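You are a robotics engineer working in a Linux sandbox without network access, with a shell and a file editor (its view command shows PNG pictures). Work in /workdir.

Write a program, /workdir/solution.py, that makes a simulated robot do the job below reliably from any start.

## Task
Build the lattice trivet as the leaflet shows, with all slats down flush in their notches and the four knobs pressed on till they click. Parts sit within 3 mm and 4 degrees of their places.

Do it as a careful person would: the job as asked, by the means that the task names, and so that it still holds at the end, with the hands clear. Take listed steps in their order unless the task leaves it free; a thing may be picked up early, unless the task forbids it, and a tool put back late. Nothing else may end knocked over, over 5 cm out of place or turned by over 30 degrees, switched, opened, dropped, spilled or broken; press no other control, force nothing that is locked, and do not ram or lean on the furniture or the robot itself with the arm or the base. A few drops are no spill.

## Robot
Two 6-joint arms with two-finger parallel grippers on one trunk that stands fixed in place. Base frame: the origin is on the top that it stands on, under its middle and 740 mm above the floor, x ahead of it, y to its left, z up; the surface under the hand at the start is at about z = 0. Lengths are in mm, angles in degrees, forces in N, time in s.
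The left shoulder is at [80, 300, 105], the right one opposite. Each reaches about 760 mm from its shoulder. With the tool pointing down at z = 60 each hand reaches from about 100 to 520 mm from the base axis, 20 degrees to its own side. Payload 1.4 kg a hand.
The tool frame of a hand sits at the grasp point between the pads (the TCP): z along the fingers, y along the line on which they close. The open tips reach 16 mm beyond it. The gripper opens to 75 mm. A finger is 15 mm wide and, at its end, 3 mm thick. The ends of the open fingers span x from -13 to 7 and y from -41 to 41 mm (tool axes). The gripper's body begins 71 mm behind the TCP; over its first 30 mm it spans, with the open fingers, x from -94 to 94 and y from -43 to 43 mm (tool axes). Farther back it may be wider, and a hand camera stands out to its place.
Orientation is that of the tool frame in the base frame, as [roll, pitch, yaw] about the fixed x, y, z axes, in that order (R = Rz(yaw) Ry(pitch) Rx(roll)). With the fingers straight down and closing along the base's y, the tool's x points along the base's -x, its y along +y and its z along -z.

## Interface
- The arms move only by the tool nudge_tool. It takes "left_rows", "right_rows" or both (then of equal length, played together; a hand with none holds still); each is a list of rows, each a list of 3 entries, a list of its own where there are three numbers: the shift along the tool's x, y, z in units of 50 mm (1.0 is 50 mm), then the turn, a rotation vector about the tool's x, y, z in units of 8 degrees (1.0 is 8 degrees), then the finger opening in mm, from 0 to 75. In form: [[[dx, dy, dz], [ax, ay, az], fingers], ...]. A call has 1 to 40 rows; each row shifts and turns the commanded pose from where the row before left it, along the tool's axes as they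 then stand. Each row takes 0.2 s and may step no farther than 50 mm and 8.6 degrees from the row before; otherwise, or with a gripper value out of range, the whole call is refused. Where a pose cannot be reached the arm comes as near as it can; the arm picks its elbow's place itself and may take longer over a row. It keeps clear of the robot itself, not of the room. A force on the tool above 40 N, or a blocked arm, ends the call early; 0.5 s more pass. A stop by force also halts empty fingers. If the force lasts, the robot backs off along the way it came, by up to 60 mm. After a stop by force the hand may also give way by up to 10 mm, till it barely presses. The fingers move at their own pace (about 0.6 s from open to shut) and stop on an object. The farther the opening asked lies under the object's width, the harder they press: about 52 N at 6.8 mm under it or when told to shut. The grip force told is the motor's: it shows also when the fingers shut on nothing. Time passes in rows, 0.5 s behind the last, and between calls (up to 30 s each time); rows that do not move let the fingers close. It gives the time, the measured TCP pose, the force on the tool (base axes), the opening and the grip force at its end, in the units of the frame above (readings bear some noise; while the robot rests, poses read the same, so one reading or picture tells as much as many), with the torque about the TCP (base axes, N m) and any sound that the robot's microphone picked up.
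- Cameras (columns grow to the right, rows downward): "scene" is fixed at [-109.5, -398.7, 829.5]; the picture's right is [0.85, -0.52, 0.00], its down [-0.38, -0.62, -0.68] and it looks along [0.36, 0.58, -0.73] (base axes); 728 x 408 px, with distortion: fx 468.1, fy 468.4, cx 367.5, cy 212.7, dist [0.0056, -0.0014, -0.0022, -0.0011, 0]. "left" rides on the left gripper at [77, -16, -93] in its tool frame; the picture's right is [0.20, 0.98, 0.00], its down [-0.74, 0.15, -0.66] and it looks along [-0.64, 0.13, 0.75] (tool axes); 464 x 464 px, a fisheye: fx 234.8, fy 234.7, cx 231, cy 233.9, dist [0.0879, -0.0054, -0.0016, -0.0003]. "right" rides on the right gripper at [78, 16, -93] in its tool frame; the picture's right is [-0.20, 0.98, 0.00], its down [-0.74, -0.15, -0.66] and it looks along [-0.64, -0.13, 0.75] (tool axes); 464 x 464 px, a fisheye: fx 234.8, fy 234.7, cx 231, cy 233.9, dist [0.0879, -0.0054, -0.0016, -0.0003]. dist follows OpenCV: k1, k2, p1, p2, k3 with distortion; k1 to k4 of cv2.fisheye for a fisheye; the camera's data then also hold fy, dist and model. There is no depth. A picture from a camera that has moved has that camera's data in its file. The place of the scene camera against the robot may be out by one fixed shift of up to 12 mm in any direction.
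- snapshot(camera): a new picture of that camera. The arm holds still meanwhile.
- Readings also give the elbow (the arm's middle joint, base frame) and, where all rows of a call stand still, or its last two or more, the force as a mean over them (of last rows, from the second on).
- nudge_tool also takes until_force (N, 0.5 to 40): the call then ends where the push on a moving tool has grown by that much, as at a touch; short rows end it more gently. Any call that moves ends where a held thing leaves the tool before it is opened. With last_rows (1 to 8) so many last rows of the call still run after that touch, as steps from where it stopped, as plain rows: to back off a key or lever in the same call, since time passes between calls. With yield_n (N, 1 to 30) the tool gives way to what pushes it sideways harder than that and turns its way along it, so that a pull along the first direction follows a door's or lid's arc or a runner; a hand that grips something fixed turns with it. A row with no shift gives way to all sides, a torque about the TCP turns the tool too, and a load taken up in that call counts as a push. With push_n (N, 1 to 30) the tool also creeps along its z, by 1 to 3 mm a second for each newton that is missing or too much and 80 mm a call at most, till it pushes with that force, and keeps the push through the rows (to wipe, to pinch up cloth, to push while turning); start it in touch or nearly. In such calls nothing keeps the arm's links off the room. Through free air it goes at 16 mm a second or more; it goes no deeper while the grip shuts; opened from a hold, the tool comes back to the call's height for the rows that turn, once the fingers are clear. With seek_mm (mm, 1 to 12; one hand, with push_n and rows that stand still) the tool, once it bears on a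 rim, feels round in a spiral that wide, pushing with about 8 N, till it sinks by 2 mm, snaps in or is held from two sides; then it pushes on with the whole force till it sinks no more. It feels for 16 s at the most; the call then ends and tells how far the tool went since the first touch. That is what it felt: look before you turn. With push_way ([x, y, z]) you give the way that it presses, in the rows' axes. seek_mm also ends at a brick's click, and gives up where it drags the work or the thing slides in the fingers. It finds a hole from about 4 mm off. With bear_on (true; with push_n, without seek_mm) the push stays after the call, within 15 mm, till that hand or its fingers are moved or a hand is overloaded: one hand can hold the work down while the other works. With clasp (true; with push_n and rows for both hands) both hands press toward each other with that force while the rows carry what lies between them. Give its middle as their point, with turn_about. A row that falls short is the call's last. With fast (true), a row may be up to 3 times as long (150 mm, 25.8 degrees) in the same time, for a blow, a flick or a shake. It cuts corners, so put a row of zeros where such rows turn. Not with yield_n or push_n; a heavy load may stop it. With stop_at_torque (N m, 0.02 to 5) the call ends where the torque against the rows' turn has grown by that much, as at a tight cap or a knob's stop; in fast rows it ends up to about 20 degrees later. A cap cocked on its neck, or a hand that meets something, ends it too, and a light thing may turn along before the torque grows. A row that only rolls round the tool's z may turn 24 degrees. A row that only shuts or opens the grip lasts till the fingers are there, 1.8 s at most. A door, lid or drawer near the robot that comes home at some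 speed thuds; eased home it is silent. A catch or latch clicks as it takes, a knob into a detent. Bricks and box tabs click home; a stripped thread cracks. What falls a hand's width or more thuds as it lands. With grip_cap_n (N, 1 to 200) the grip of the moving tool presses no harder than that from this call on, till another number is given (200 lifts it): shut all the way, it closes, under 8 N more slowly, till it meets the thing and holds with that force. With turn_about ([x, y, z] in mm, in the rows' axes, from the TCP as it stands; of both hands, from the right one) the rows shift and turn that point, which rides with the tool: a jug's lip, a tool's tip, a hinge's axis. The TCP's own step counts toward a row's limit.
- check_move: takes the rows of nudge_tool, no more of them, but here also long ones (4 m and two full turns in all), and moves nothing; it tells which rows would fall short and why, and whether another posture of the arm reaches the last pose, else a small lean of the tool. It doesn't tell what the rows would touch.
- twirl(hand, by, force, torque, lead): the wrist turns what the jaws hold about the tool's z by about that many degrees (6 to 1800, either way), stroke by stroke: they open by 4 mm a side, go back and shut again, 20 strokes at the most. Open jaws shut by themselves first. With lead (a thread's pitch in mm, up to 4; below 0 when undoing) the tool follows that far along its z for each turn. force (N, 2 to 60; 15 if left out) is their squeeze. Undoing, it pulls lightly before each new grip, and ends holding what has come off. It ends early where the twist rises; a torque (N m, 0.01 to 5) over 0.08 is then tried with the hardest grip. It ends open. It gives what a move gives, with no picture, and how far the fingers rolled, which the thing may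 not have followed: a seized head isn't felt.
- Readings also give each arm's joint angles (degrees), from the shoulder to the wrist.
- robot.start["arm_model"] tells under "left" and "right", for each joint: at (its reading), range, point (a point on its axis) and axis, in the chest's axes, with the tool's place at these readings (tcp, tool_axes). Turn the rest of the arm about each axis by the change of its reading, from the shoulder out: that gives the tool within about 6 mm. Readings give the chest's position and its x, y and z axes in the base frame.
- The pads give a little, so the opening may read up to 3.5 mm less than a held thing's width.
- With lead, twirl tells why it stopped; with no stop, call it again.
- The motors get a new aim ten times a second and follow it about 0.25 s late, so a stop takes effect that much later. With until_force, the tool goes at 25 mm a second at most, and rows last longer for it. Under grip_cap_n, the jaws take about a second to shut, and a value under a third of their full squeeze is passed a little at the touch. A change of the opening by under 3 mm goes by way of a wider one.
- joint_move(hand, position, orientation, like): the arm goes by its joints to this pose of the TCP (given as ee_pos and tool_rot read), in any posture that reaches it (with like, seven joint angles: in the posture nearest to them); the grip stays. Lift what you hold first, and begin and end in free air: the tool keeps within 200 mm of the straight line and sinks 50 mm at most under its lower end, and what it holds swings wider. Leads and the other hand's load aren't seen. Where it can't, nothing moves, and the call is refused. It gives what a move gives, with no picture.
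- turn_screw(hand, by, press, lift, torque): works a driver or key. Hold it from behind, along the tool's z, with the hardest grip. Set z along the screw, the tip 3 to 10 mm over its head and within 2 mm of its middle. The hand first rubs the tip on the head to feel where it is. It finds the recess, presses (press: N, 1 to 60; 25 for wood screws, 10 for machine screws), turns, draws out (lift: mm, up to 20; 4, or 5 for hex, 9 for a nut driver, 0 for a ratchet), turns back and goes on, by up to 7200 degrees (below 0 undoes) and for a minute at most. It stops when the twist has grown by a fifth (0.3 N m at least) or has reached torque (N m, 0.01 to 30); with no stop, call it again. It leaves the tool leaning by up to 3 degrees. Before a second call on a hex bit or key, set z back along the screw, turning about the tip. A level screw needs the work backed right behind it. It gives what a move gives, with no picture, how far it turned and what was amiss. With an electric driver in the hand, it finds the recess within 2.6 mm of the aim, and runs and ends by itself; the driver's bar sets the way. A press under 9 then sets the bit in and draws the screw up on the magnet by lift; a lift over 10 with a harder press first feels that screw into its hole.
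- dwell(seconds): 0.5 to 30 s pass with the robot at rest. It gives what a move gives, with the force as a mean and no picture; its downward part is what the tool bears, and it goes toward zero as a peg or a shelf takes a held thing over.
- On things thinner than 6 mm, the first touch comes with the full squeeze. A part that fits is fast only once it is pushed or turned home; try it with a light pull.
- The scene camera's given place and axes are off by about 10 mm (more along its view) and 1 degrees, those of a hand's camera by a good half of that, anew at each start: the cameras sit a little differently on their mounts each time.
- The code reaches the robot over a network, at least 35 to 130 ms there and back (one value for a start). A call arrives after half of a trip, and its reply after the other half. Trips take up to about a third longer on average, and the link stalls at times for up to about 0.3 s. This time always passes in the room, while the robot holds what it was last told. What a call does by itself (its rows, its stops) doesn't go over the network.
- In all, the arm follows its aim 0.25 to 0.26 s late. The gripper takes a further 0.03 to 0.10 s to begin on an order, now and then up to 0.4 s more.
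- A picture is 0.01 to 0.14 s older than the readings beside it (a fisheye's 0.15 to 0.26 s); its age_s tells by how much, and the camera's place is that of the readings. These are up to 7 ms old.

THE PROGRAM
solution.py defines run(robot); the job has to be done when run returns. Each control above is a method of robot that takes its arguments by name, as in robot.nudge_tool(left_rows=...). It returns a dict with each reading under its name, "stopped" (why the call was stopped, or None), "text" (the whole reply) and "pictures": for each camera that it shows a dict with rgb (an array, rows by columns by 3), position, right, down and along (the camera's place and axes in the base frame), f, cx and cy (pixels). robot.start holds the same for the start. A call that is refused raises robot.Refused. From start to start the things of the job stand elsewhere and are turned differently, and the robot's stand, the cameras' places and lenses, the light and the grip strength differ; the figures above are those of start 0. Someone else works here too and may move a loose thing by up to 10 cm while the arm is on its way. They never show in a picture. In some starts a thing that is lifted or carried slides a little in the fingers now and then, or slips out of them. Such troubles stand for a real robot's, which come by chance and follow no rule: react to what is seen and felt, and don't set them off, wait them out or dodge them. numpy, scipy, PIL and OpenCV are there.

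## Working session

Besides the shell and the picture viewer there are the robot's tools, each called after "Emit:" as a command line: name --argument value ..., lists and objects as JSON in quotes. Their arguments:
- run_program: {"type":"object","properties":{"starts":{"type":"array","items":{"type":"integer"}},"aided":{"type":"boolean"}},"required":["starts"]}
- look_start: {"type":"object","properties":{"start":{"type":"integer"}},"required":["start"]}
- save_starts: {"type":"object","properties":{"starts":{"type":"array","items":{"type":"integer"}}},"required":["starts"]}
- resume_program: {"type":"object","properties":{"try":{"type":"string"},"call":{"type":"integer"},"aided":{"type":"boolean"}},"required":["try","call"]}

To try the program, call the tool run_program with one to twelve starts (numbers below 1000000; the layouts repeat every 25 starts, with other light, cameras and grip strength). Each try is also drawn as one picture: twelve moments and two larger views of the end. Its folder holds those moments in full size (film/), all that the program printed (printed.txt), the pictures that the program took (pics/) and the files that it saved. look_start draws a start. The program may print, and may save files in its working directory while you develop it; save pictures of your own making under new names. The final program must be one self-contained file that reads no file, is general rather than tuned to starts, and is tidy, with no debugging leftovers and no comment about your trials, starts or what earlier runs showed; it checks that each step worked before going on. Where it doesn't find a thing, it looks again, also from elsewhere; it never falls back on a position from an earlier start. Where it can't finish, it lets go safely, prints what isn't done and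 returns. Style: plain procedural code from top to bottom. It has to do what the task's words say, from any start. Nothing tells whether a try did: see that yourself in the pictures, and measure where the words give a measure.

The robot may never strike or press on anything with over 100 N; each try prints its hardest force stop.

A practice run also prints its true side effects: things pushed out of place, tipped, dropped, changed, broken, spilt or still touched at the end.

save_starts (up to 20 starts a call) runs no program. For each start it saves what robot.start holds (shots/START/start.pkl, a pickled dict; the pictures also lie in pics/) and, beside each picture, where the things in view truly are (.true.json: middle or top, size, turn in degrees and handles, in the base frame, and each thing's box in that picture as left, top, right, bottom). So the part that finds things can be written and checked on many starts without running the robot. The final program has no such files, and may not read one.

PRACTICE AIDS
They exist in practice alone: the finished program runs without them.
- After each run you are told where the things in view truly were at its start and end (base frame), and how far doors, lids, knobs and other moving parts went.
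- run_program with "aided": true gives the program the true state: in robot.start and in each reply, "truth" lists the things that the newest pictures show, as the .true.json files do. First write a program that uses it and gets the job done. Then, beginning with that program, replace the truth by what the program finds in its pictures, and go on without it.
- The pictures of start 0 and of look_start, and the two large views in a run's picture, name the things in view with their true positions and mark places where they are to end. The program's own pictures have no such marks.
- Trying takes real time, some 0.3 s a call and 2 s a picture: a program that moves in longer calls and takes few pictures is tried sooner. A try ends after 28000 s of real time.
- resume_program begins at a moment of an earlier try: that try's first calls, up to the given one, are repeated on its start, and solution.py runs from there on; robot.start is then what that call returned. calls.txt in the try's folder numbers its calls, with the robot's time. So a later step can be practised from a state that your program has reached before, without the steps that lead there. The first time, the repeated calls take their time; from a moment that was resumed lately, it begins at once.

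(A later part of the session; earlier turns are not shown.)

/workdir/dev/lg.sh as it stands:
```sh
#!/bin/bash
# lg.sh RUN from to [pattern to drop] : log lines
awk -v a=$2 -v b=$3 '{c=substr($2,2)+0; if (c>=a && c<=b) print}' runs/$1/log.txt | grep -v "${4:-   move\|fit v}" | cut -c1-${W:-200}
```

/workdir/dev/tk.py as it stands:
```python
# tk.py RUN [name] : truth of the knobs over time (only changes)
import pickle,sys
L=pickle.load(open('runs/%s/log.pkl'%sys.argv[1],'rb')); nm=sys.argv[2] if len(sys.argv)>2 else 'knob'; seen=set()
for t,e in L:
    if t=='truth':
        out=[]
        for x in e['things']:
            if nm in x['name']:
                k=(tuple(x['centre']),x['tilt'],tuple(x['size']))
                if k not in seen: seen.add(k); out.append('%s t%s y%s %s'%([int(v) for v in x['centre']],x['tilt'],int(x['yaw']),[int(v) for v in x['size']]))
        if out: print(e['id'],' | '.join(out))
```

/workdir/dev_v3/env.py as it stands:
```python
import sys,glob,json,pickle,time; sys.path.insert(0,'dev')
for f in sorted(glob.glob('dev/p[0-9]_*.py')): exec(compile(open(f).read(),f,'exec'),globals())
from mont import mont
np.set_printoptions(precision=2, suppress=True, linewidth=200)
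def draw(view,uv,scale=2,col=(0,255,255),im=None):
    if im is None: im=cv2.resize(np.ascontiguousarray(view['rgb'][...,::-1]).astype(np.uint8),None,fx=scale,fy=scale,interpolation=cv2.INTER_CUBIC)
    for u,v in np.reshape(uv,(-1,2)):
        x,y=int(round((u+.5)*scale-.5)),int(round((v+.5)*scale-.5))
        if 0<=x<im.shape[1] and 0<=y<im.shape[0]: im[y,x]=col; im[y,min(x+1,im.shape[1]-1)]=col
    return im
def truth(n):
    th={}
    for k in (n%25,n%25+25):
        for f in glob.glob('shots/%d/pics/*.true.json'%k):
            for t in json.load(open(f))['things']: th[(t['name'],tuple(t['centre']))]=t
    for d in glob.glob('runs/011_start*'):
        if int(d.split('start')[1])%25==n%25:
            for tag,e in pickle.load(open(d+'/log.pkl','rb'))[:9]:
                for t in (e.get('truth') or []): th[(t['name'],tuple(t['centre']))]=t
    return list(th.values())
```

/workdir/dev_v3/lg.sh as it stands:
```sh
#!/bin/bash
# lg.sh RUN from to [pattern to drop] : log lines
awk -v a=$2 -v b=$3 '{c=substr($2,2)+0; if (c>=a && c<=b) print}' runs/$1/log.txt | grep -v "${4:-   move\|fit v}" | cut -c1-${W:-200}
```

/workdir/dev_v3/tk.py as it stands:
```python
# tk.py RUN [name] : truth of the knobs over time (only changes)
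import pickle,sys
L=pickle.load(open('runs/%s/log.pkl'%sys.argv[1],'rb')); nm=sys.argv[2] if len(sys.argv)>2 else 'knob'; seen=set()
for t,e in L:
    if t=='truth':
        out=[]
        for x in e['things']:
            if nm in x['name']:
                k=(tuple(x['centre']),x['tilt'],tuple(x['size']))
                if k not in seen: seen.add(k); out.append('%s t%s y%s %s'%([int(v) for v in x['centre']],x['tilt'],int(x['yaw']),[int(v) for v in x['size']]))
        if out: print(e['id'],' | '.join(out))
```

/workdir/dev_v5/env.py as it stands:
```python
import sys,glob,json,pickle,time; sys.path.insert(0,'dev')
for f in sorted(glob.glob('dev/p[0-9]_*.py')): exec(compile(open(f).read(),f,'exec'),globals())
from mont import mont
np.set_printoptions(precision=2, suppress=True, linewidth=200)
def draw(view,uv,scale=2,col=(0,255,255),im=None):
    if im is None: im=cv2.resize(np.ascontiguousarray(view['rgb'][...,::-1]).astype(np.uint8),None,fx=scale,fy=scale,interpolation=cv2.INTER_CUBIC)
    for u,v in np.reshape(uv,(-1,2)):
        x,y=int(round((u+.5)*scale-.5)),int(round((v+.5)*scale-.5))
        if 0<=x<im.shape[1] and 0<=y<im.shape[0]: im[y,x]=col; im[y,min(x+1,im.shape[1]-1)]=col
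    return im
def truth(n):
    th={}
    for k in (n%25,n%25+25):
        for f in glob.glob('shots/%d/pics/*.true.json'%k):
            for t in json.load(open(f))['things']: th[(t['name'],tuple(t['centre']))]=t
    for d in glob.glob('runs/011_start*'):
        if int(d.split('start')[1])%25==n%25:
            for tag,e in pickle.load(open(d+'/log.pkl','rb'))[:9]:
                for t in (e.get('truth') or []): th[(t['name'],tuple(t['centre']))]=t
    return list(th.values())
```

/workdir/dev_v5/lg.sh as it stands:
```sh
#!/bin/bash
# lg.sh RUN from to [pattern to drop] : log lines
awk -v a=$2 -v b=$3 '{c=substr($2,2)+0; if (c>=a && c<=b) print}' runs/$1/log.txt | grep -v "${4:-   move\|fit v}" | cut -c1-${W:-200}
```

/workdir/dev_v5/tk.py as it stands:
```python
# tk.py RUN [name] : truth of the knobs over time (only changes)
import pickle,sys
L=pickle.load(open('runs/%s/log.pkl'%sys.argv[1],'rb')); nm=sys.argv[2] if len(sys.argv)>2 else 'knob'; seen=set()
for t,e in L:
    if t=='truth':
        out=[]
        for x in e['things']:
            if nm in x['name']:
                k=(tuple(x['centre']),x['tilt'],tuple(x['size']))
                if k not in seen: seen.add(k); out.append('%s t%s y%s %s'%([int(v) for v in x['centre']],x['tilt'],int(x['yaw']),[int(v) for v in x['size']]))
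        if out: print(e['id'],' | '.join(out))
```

View /workdir/dev/a.png

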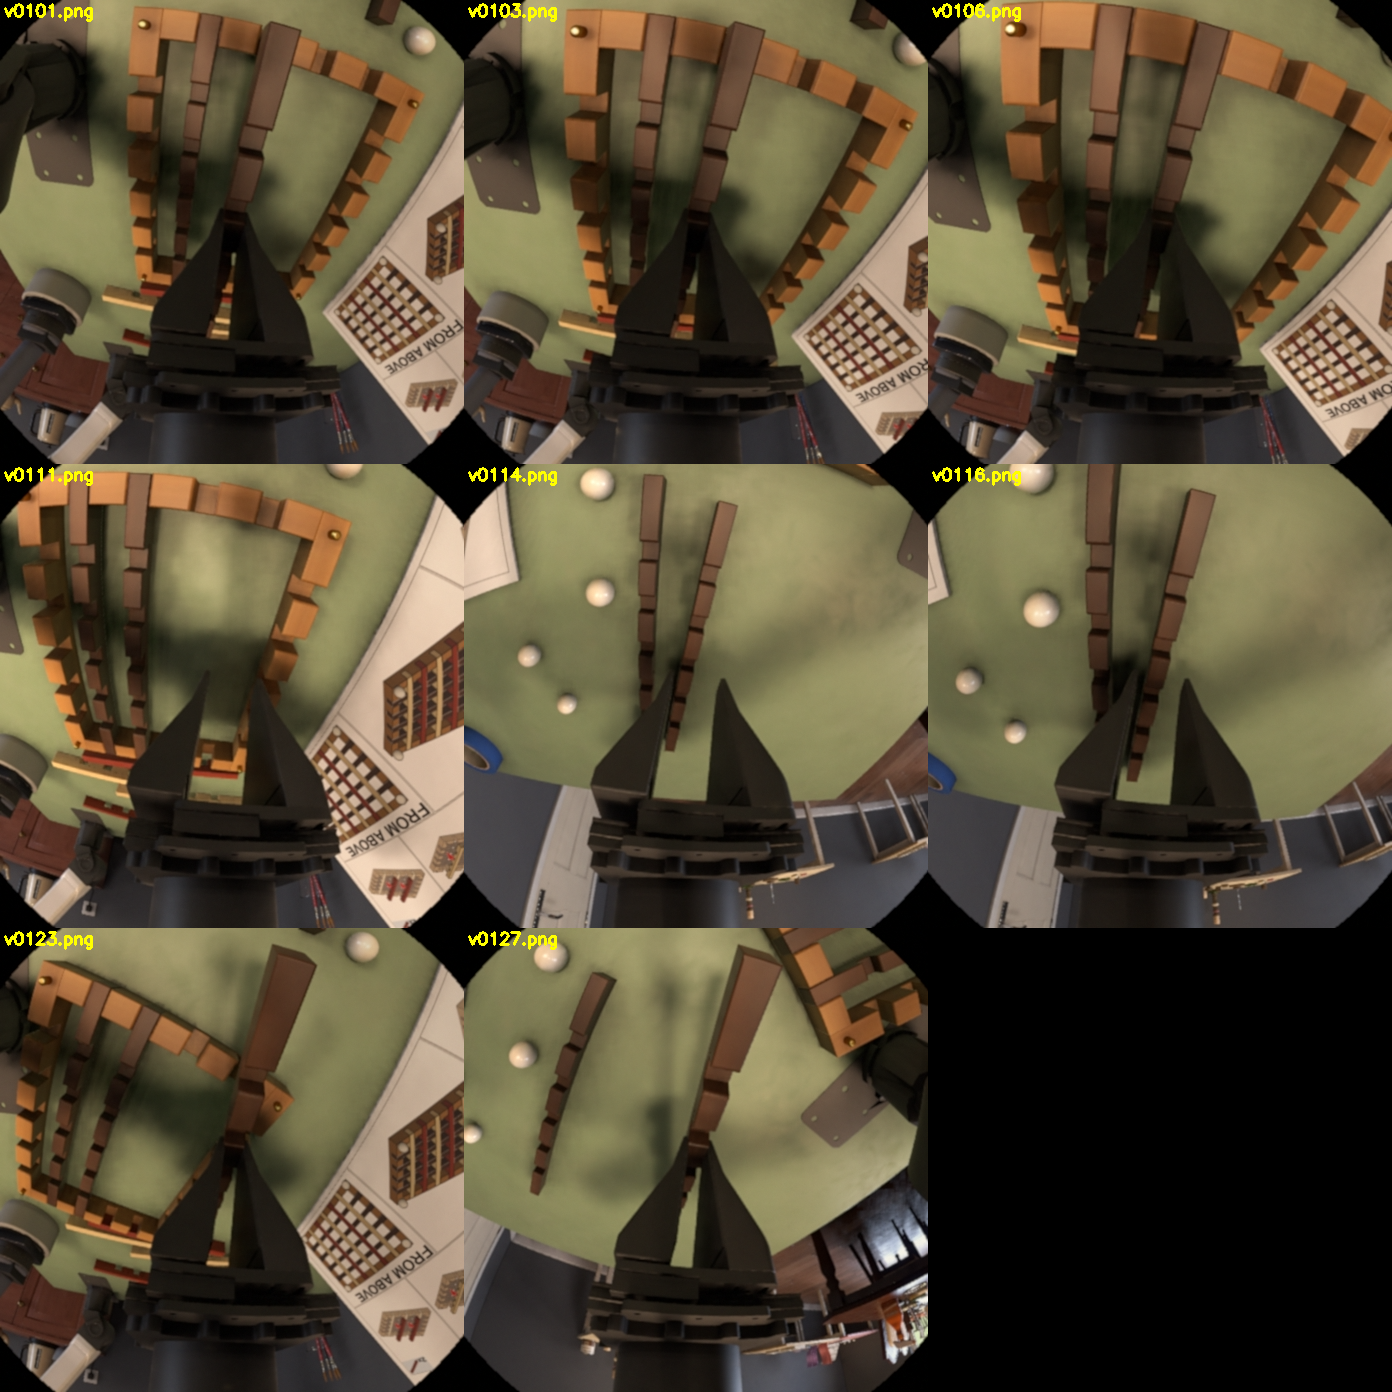

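```bash
cd /workdir; W=220 dev/lg.sh 020_start42 122 222 "colour\|parts\|   move" | grep -v "PLAN\|HEIGHT" | awk '!/fit v/ || NR<14' | tail -n 50
```

```text
 238 c123       fit v123 n1984 hits 84 share 0.05 [-0.41  1.32  1.38 -0.23 -0.68  0.31]
 238 c123       fit v123 n1887 hits 74 share 0.05 [ 0.95 -0.    1.28 -0.73 -0.22 -0.89]
 238 c123       fit v123 n1933 hits 90 share 0.07 [ 1.08  0.5   2.32 -0.69 -0.12  0.71]
 238 c123       fit v123 n1959 hits 131 share 0.09 [-0.51 -0.22 -1.43  0.48  0.14 -0.37]
 238 c123 see_both TROUBLE the frame is not where it was
 238 c123 long part: the frame is not where it was
 250 c127       fit v127 n501 hits 81 share 0.37 [ 0.37  0.   -2.29 -0.1  -0.58 -0.82]
 250 c127       fit v127 n505 hits 124 share 0.52 [-0.19 -0.85 -1.62 -0.44  1.16 -0.47]
 264 c131 PUT
 301 c155       fit v152 n2073 hits 587 share 0.41 [-3.36 -0.11  5.77 -1.98  0.88 -0.72]
 301 c155 survey TROUBLE the left camera does not show the frame
 301 c155 long part: the left camera does not show the frame
 346 c182       fit v164 n1919 hits 586 share 0.48 [ 4.28  4.68  5.04  0.03 -0.75 -0.51]
 346 c182 KNOWN left [ 0.02  0.03 -1.27 -0.27 -0.51 -2.69 -0.13  0.12  0.58] cam [ 5.65 -2.47 -3.53 -0.39  0.23 -0.21] frame (181,188,69) leaflet (420,252,1) cpu 12.5
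 376 c190 TAKEN long 11.1 [ 0.7  -0.   -0.45  0.   -0.16 -0.  ]
 381 c194   MISS [ 2.72  2.48 56.32 -0.48 -0.88  0.28] frame (181,185,68) load [-20.42   0.17  21.25   0.08   5.31  -0.01]
 385 c196   MISS [-0.73  1.02 24.52  0.09 -0.18  0.23] frame (183,185,68) load [-20.39   0.04  21.17   0.27   5.33  -0.06]
 389 c198   MISS [-0.35  0.1  24.71  0.12  0.1  -0.21] frame (183,185,68) load [-20.4    0.02  21.21   0.33   5.31  -0.1 ]
 393 c200   MISS [-0.18  0.74 19.94  0.26 -0.01 -0.18] frame (183,185,69) load [-20.4    0.01  21.22   0.26   5.41  -0.08]
 396 c202   MISS [-0.29  0.19 28.81  0.11  0.04 -0.35] frame (183,185,68) load [-20.42   0.08  21.32   0.27   5.37  -0.09]
 400 c204   MISS [ 0.85  0.32 24.63  0.18 -0.3  -0.26] frame (182,185,68) load [-20.38   0.1   21.18   0.29   5.49  -0.05]
 403 c206   MISS [-0.38  0.41 25.17  0.05 -0.08  0.2 ] frame (183,185,68) load [-20.38   0.02  21.23   0.22   5.56  -0.08]
 407 c208   MISS [ 0.16  1.21 19.93  0.53  0.03 -0.1 ] frame (183,184,68) load [-20.36   0.04  21.23   0.18   5.65  -0.24]
 410 c210   MISS [ 0.19  1.32 27.84  0.38 -0.02 -0.28] frame (182,185,68) load [-20.36   0.1   21.26   0.19   5.72  -0.17]
 413 c212   MISS [ 0.11  0.96 24.22  0.2  -0.24 -0.28] frame (182,184,68) load [-20.37   0.11  21.27   0.17   5.68  -0.16]
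 417 c214   MISS [-0.47  0.2  24.47 -0.18  0.31  0.04] frame (183,185,68) load [-20.38   0.02  21.34   0.22   5.61  -0.24]
 421 c216   MISS [-0.16  0.73 19.98  0.1  -0.11 -0.01] frame (183,184,68) load [-20.29   0.12  21.19   0.24   5.96  -0.19]
 424 c218   MISS [-0.21  0.55 28.23  0.   -0.2   0.02] frame (182,184,68) load [-20.26   0.19  21.15   0.28   6.06  -0.24]
 427 c220   MISS [-0.54  0.93 20.15  0.21 -0.22 -0.42] frame (183,185,69) load [-20.26   0.05  21.1    0.25   6.18  -0.25]
 431 c221 long part: the long slat does not go into its notches
```

```bash
cd /workdir; cat dev/show.py; python3 dev/show.py 020_start42 $(grep MISS runs/020_start42/log.txt | awk '{c=substr($2,2)+0; if (c>180 && c<222) print c}' | head -n 6)
```

```text
# show.py RUN id id ... : overlays of the fits
exec(open('dev/env.py').read())
d=sys.argv[1]; LOG=pickle.load(open('runs/%s/log.pkl'%d,'rb')); ims=[]
sc=2 if len(sys.argv)<=6 else 1
for i in map(int,sys.argv[2:]):
    rgb=cv2.imread('runs/%s/v%04d.png'%(d,i))[...,::-1]; im=draw({'rgb':rgb},[],sc); k=0
    for tag,e in LOG:
        if tag=='fit' and e['view']['id']==i:
            im=draw(None,project(e['view'],apply(e['T'],e['pts'].astype(float)))[::2 if sc==1 else 1],sc,[(0,255,255),(255,255,0),(255,0,255),(0,255,0),(0,0,255)][k%5],im); k+=1
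    ims.append(im)
mont(ims,2 if sc==2 else 4,'dev/a.png',1,sys.argv[2:])
```

View /workdir/dev/a.png

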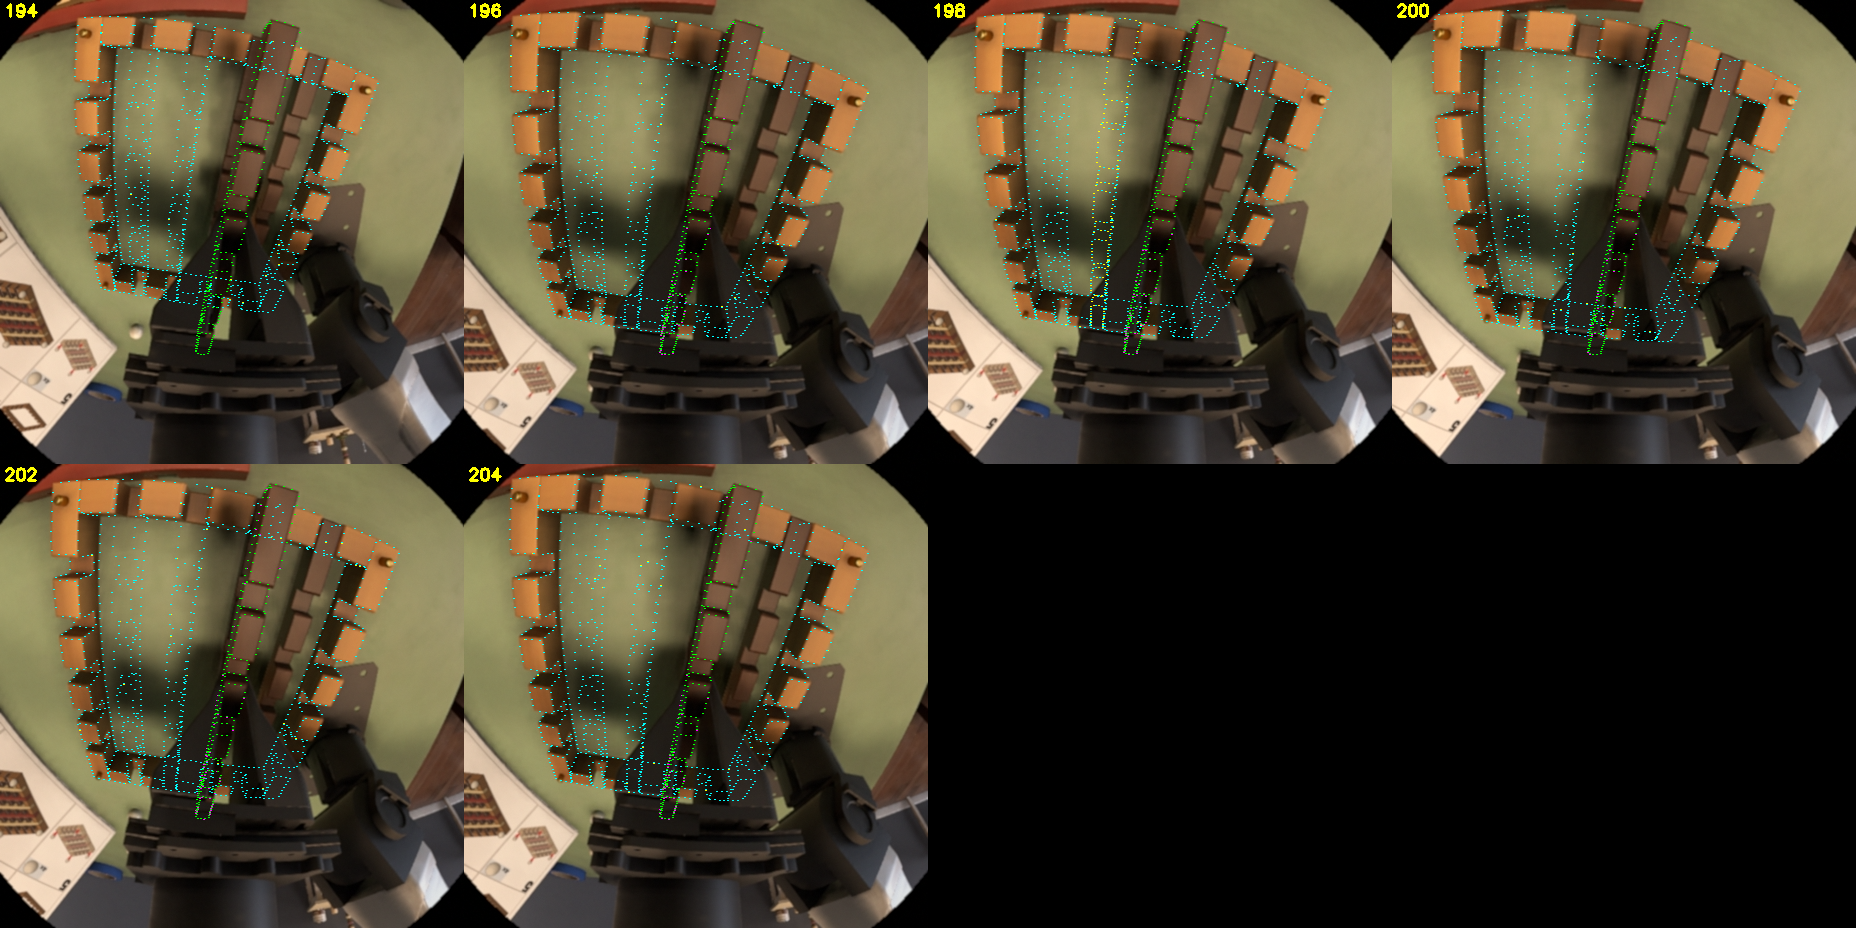

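```bash
cd /workdir; W=170 dev/lg.sh 020_start32 425 487 "fit v\|colour\|parts\|   move" | tail -n 48; python3 dev/tk.py 020_start32 knob | awk '$1>425 && $1<490' | cut -c1-60 | head -n 24
```

```text
 860 c426   MISS [ 0.38 -0.59 11.55  0.29  0.86  0.17] frame (240,221,-83) load [ 4.82  0.07 18.72 -0.04 25.09 -0.18]
 864 c428   MISS [-0.4  -0.39  4.08  0.34  1.22 -0.18] frame (241,221,-83) load [ 4.85 -0.   18.72 -0.04 25.09 -0.18]
 867 c429    TEXT ['heard: snap']
 867 c429   HEIGHT [-0.08 -0.23  1.93]
 867 c429   HEIGHT [-0.08 -0.23  1.93]
 867 c429   HEIGHT [-0.08 -0.23  1.93]
 867 c429   PRESSED True
 867 c429   HEIGHT [ 0.64 -0.14  0.44]
 874 c432 BUILT knob
 874 c432 PLAN knob left (375,445,90) x4/l0 cost 14 True cpu 0.2
 879 c435 PLAN knob left (376,440,90) x4/l0 cost -5 True cpu 0.2
 885 c437   TABLE -2.3 at (376,440,90)
 901 c444 TAKEN knob 19.8 [-0.13 -0.03  3.03  0.22 -0.18  0.09]
 907 c448   MISS [-4.1   3.71 43.19 -0.28 -0.73  1.07] frame (241,221,-84) load [ 4.38 -0.15 24.32  0.22  0.18  0.09]
 910 c450   MISS [-3.03  2.17  9.17  0.31 -0.99  0.3 ] frame (243,221,-84) load [ 4.44 -0.12 24.32  0.22  0.18  0.09]
 914 c452   MISS [ 0.09  0.43 12.39  0.18 -0.73 -0.09] frame (241,221,-84) load [ 4.51 -0.11 24.32  0.22  0.18  0.09]
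 918 c454   MISS [ 2.15  0.33  9.46  0.13 -1.65 -0.08] frame (242,221,-84) load [ 4.54 -0.1  24.32  0.22  0.18  0.09]
 922 c455   HEIGHT [2.25 0.07 8.71]
 922 c455   PRESSED False
 922 c455   HEIGHT [2.77 0.16 6.85]
 926 c458   MISS [-2.87  0.62 16.37  0.08 -0.54 -0.12] frame (244,221,-84) load [ 3.79 -0.26 25.78  0.22  0.18  0.09]
 926 c459   MISS [-2.18  0.79 14.99  0.11  0.37 -0.11] frame (244,221,-84) load [ 3.8  -0.48 25.79  0.22  0.18  0.09]
 931 c461   MISS [-0.43  0.46 12.37  0.08 -1.44  0.06] frame (241,221,-84) load [ 3.8  -0.49 25.79  0.22  0.18  0.09]
 936 c463   MISS [ 4.74  0.    8.16  0.1  -2.45  0.09] frame (242,222,-84) load [ 3.78 -0.27 25.79  0.22  0.18  0.09]
 936 c463   PRESSED False
 936 c463   HEIGHT [6.05 0.37 8.2 ]
 941 c466   MISS [-3.37  0.69 15.66  0.04 -0.77  0.02] frame (242,221,-84) load [ 3.71 -0.51 25.95  0.22  0.18  0.09]
 941 c467   MISS [-2.92  0.68 13.9   0.1   0.35  0.03] frame (242,221,-84) load [ 3.72 -0.54 25.95  0.22  0.18  0.09]
 946 c469   MISS [ 4.56 -0.44 16.47 -0.01 -2.39  0.08] frame (240,221,-84) load [ 3.71 -0.51 25.96  0.22  0.18  0.09]
 950 c471   MISS [-4.16  0.27 10.81 -0.1   0.25 -0.05] frame (241,221,-84) load [ 3.73 -0.49 25.96  0.22  0.18  0.09]
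 953 c473   MISS [-2.7   0.64 12.45 -0.01 -0.12  0.08] frame (240,221,-84) load [ 3.74 -0.51 25.96  0.22  0.18  0.09]
 957 c475   MISS [ 1.08 -0.85 14.57  0.13 -0.7   0.07] frame (241,221,-84) load [ 3.74 -0.5  25.96  0.22  0.18  0.09]
 961 c477   MISS [ 2.37  0.54 16.21 -0.03 -1.09  0.14] frame (241,221,-84) load [ 3.68 -0.24 25.96  0.22  0.18  0.09]
 965 c479   MISS [ 1.72 -0.74 15.63 -0.07 -0.92 -0.06] frame (242,221,-84) load [ 3.7  -0.23 25.96  0.22  0.18  0.09]
 969 c481   MISS [-0.26 -0.95 13.08  0.05 -0.4  -0.19] frame (242,221,-84) load [ 3.74 -0.55 25.96  0.22  0.18  0.09]
 972 c483   MISS [ 5.47 -1.21  7.92  0.05 -1.21 -0.16] frame (242,222,-83) load [ 3.73 -0.54 25.97  0.22  0.18  0.09]
 972 c483   PRESSED False
 972 c483   HEIGHT [ 5.66 -0.41  7.71]
 978 c486   MISS [-2.44 -0.66 15.68  0.01 -1.08 -0.18] frame (242,222,-83) load [ 3.78 -0.48 25.89  0.22  0.18  0.09]
 978 c486 knob part: the knob does not go onto its pin
426 [133, 323, 50] t0 y-24 [22, 21, 22]
428 [132, 323, 41] t1 y-25 [22, 21, 22]
435 [135, 325, 39] t0 y-25 [22, 21, 22] | [171, 100, 39] t0 
448 [310, 357, 80] t2 y13 [22, 21, 22]
450 [313, 356, 49] t1 y13 [22, 21, 22]
452 [315, 355, 51] t2 y12 [22, 21, 22]
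454 [317, 356, 47] t2 y12 [22, 21, 22]
458 [314, 355, 54] t2 y13 [22, 21, 22]
459 [313, 355, 54] t2 y13 [22, 21, 22]
461 [312, 354, 51] t2 y13 [22, 21, 22]
463 [319, 356, 47] t3 y13 [22, 21, 22]
466 [312, 354, 53] t2 y13 [22, 21, 22]
469 [316, 354, 54] t3 y13 [22, 21, 22]
471 [310, 353, 50] t3 y13 [22, 21, 22]
473 [311, 354, 51] t2 y13 [22, 21, 22]
475 [316, 354, 53] t2 y13 [22, 21, 22]
477 [316, 356, 54] t3 y13 [22, 21, 22]
479 [316, 354, 55] t3 y13 [22, 21, 22]
481 [315, 353, 52] t3 y13 [22, 21, 22]
483 [320, 355, 47] t3 y13 [22, 21, 22]
486 [313, 353, 53] t3 y13 [22, 21, 22]
```

```bash
cd /workdir; W=190 dev/lg.sh 020_start39 328 338 "fit v\|colour\|parts" | tail -n 12;  W=190 dev/lg.sh 020_start39 366 384 "fit v\|colour\|parts" | tail -n 30; python3 dev/tk.py 020_start37 frame
```

```text
 626 c329   MISS [-0.54  0.89 22.38 -0.28  0.21 -0.17] frame (244,166,91) load [ 1.78  0.67 21.71 -0.07  0.14 -0.  ]
 630 c330    move 7 z65 miss [-0.61  0.47  9.21  0.29  0.11  0.14] F [-1.5, -1.3, -2.4] w 20.4
 630 c331   MISS [-0.92  1.06 21.75  0.48 -0.01 -0.08] frame (245,167,91) load [ 1.98  0.18 21.71 -0.07  0.14 -0.  ]
 634 c332    move 7 z65 miss [ 1.19  0.   10.06 -0.02 -0.    0.12] F [-1.0, -1.2, -1.8] w 20.4
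 634 c333   MISS [ 0.43 -0.08 22.91  0.06  0.13  0.13] frame (245,167,91) load [ 2.13  0.07 21.71 -0.07  0.14 -0.  ]
 637 c334    move 7 z65 miss [-0.52 -0.74  9.1  -0.04  0.44  0.12] F [0.2, 0.6, -2.1] w 20.4
 637 c335   MISS [ 0.27 -0.87 22.41 -0.09  0.28  0.14] frame (244,167,91) load [ 2.12  0.08 21.71 -0.07  0.14 -0.  ]
 639 c336    KEYS {'left hand out of reach, approached as far as the arm can': "row 2 (row 2: the arm would meet the robot's body; short by 4.0 mm and 1.0 degre"}
 639 c336    TEXT ["left hand out of reach, approached as far as the arm can: row 2 (row 2: the arm would meet the robot's body; short by 4.0 mm and 1.0 degrees)"]
 640 c337 follow TROUBLE the move was cut short: out of reach
 640 c337 knob part: the move was cut short: out of reach
 643 c338    move 6 z90 miss [ 3.16 -0.89 -0.73 -0.1  -0.52 -0.01] F [1.0, -0.8, -0.5] w 20.4
 701 c366    move 7 z59 miss [ 0.27 -0.14  0.21  0.08 -0.11  0.04] F [0.0, 0.6, -1.0] w 20.1
 701 c367   MISS [ 0.14 -0.12 13.48  0.07 -0.18  0.16] frame (238,165,91) load [ 8.11  0.34 17.55 -0.23 24.5  -0.15]
 705 c368    move 7 z46 miss [-3.12 -0.31  8.86 -0.11  1.24  0.37] F [1.4, -1.0, 7.1] w 20.1
 705 c369   MISS [-4.    0.54  9.42  0.44  1.37  0.25] frame (238,165,91) load [ 8.25  0.3  17.56 -0.23 24.5  -0.15]
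 705 c369   PRESSED False
 705 c369   HEIGHT [-3.64  0.9   7.59]
 708 c370    move 3 z54 miss [-1.53 -0.24  1.69 -0.11  0.61  0.36] F [-0.3, -0.8, 0.0] w 20.1
 710 c371    move 4 z64 miss [ 0.9   0.15  0.59  0.01 -0.08  0.3 ] F [0.3, 0.5, -0.3] w 20.1
 710 c372   MISS [ 1.38 -0.54 16.43 -0.14 -0.03  0.11] frame (238,166,91) load [ 7.99  0.18 18.98 -0.23 24.5  -0.15]
 710 c373   MISS [ 1.41 -0.57 16.34 -0.14 -0.03  0.11] frame (238,166,91) load [ 7.98  0.19 18.98 -0.23 24.5  -0.15]
 714 c374    move 7 z61 miss [-0.38 -0.67 -0.29 -0.15  0.02 -0.09] F [-0.4, 1.0, 0.6] w 20.1
 714 c375   MISS [-0.6  -0.21 12.83 -0.11 -0.01 -0.  ] frame (238,165,91) load [ 7.99  0.18 18.98 -0.23 24.5  -0.15]
 718 c376    move 7 z48 miss [-0.63 -0.69  6.17 -0.19  0.56  0.05] F [2.2, 1.0, 5.4] w 20.1
 718 c377   MISS [-1.41 -0.13  6.79  0.26  0.96  0.04] frame (238,165,91) load [ 7.95  0.2  18.98 -0.23 24.5  -0.15]
 720 c378    KEYS {'heard': 'snap', 'stops so far': '1, the hardest at 40 N', 'stopped in row 8 (left hand)': 'the force on the tool passed its limit at 40 N (the readings are from after the
 720 c378    STOP stopped in row 8 (left hand): the force on the tool passed its limit at 40 N (the readings are from after the stop); the commanded pose is now the measured one
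 720 c378    TEXT ['heard: snap']
 721 c379 follow TROUBLE the move was cut short: stopped in row 8 (left hand): the force on the tool passed its limit at 40 N (the readings are from after the stop); the commanded pose is no
 721 c379 press_knob TROUBLE the move was cut short: stopped in row 8 (left hand): the force on the tool passed its limit at 40 N (the readings are from after the stop); the commanded pose i
 721 c379   HEIGHT [-1.62 -0.48 -0.05]
 723 c380    move 3 z47 miss [-1.1  -0.9   0.86 -0.47  0.57 -0.02] F [1.3, 0.5, 0.7] w 20.1
 727 c382    move 6 z86 miss [-0.12 -0.88  0.1  -0.19 -0.07  0.24] F [0.1, -0.1, -0.8] w 37.2
 727 c382 BUILT knob
 727 c382 PLAN knob left (355,402,18) x4/l0 cost 1 True cpu 0.5
 732 c384    move 11 z89 miss [ 0.53 -0.77  0.73  0.25 -0.15 -0.  ] F [-2.0, -0.4, -0.8] w 37.2
7 [237, 242, 18] t0 y-93 [250, 200, 36]
181 [234, 256, 18] t0 y-90 [250, 200, 36]
```

```bash
cd /workdir; ls; ls dev | head -100; wc -l dev/p*.py; ls runs | tail -15
```

```text
dev
dev_v1
dev_v2
dev_v3
dev_v4
dev_v5
pics
runs
shots
solution.py
start0
X0.pkl
a.png
a0.png
a22.png
a5.png
b.png
base0.py
base1.py
build.py
cal.pkl
cal2.pkl
crop.py
dbg.py
ed.py
env.py
fake.py
fit0.pkl
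lay.pkl
lay.py
lg.sh
maps.py
mont.py
o1.txt
o2.txt
p1_geom.py
p2_arm.py
p3_see.py
p4_move.py
p5_find.py
p6_plan.py
p7_steps.py
p8_run.py
plot.py
rl.py
show.py
sm.py
t1.py
t10.py
t11.py
t12.py
t13.py
t14.py
t15.py
t16.py
t17.py
t18.py
t19.py
t2.py
t20.py
t21.py
t22.py
t23.py
t24.py
t25.py
t26.py
t27.py
t28.py
t29.py
t3.py
t30.py
t31.py
t32.py
t33.py
t34.py
t35.py
t36.py
t37.py
t38.py
t39.py
t4.py
t40.py
t41.py
t42.py
t43.py
t44.py
t45.py
t46.py
t5.py
t6.py
t7.py
t8.py
t9.py
tk.py
tour0.pkl
tour22.pkl
tour5.pkl
v0.py
x_all.py
x_all_015.py
x_none.py
x_one.py
x_scan.py
x_scan2.py
x_survey.py
zoom.py
   85 dev/p1_geom.py
  138 dev/p2_arm.py
  270 dev/p3_see.py
  101 dev/p4_move.py
  299 dev/p5_find.py
  246 dev/p6_plan.py
  411 dev/p7_steps.py
   94 dev/p8_run.py
   17 dev/plot.py
 1661 total
020_start28
020_start30
020_start32
020_start33
020_start34
020_start36
020_start37
020_start39
020_start41
020_start42
020_start43
020_start44
f0
f1
f5
```

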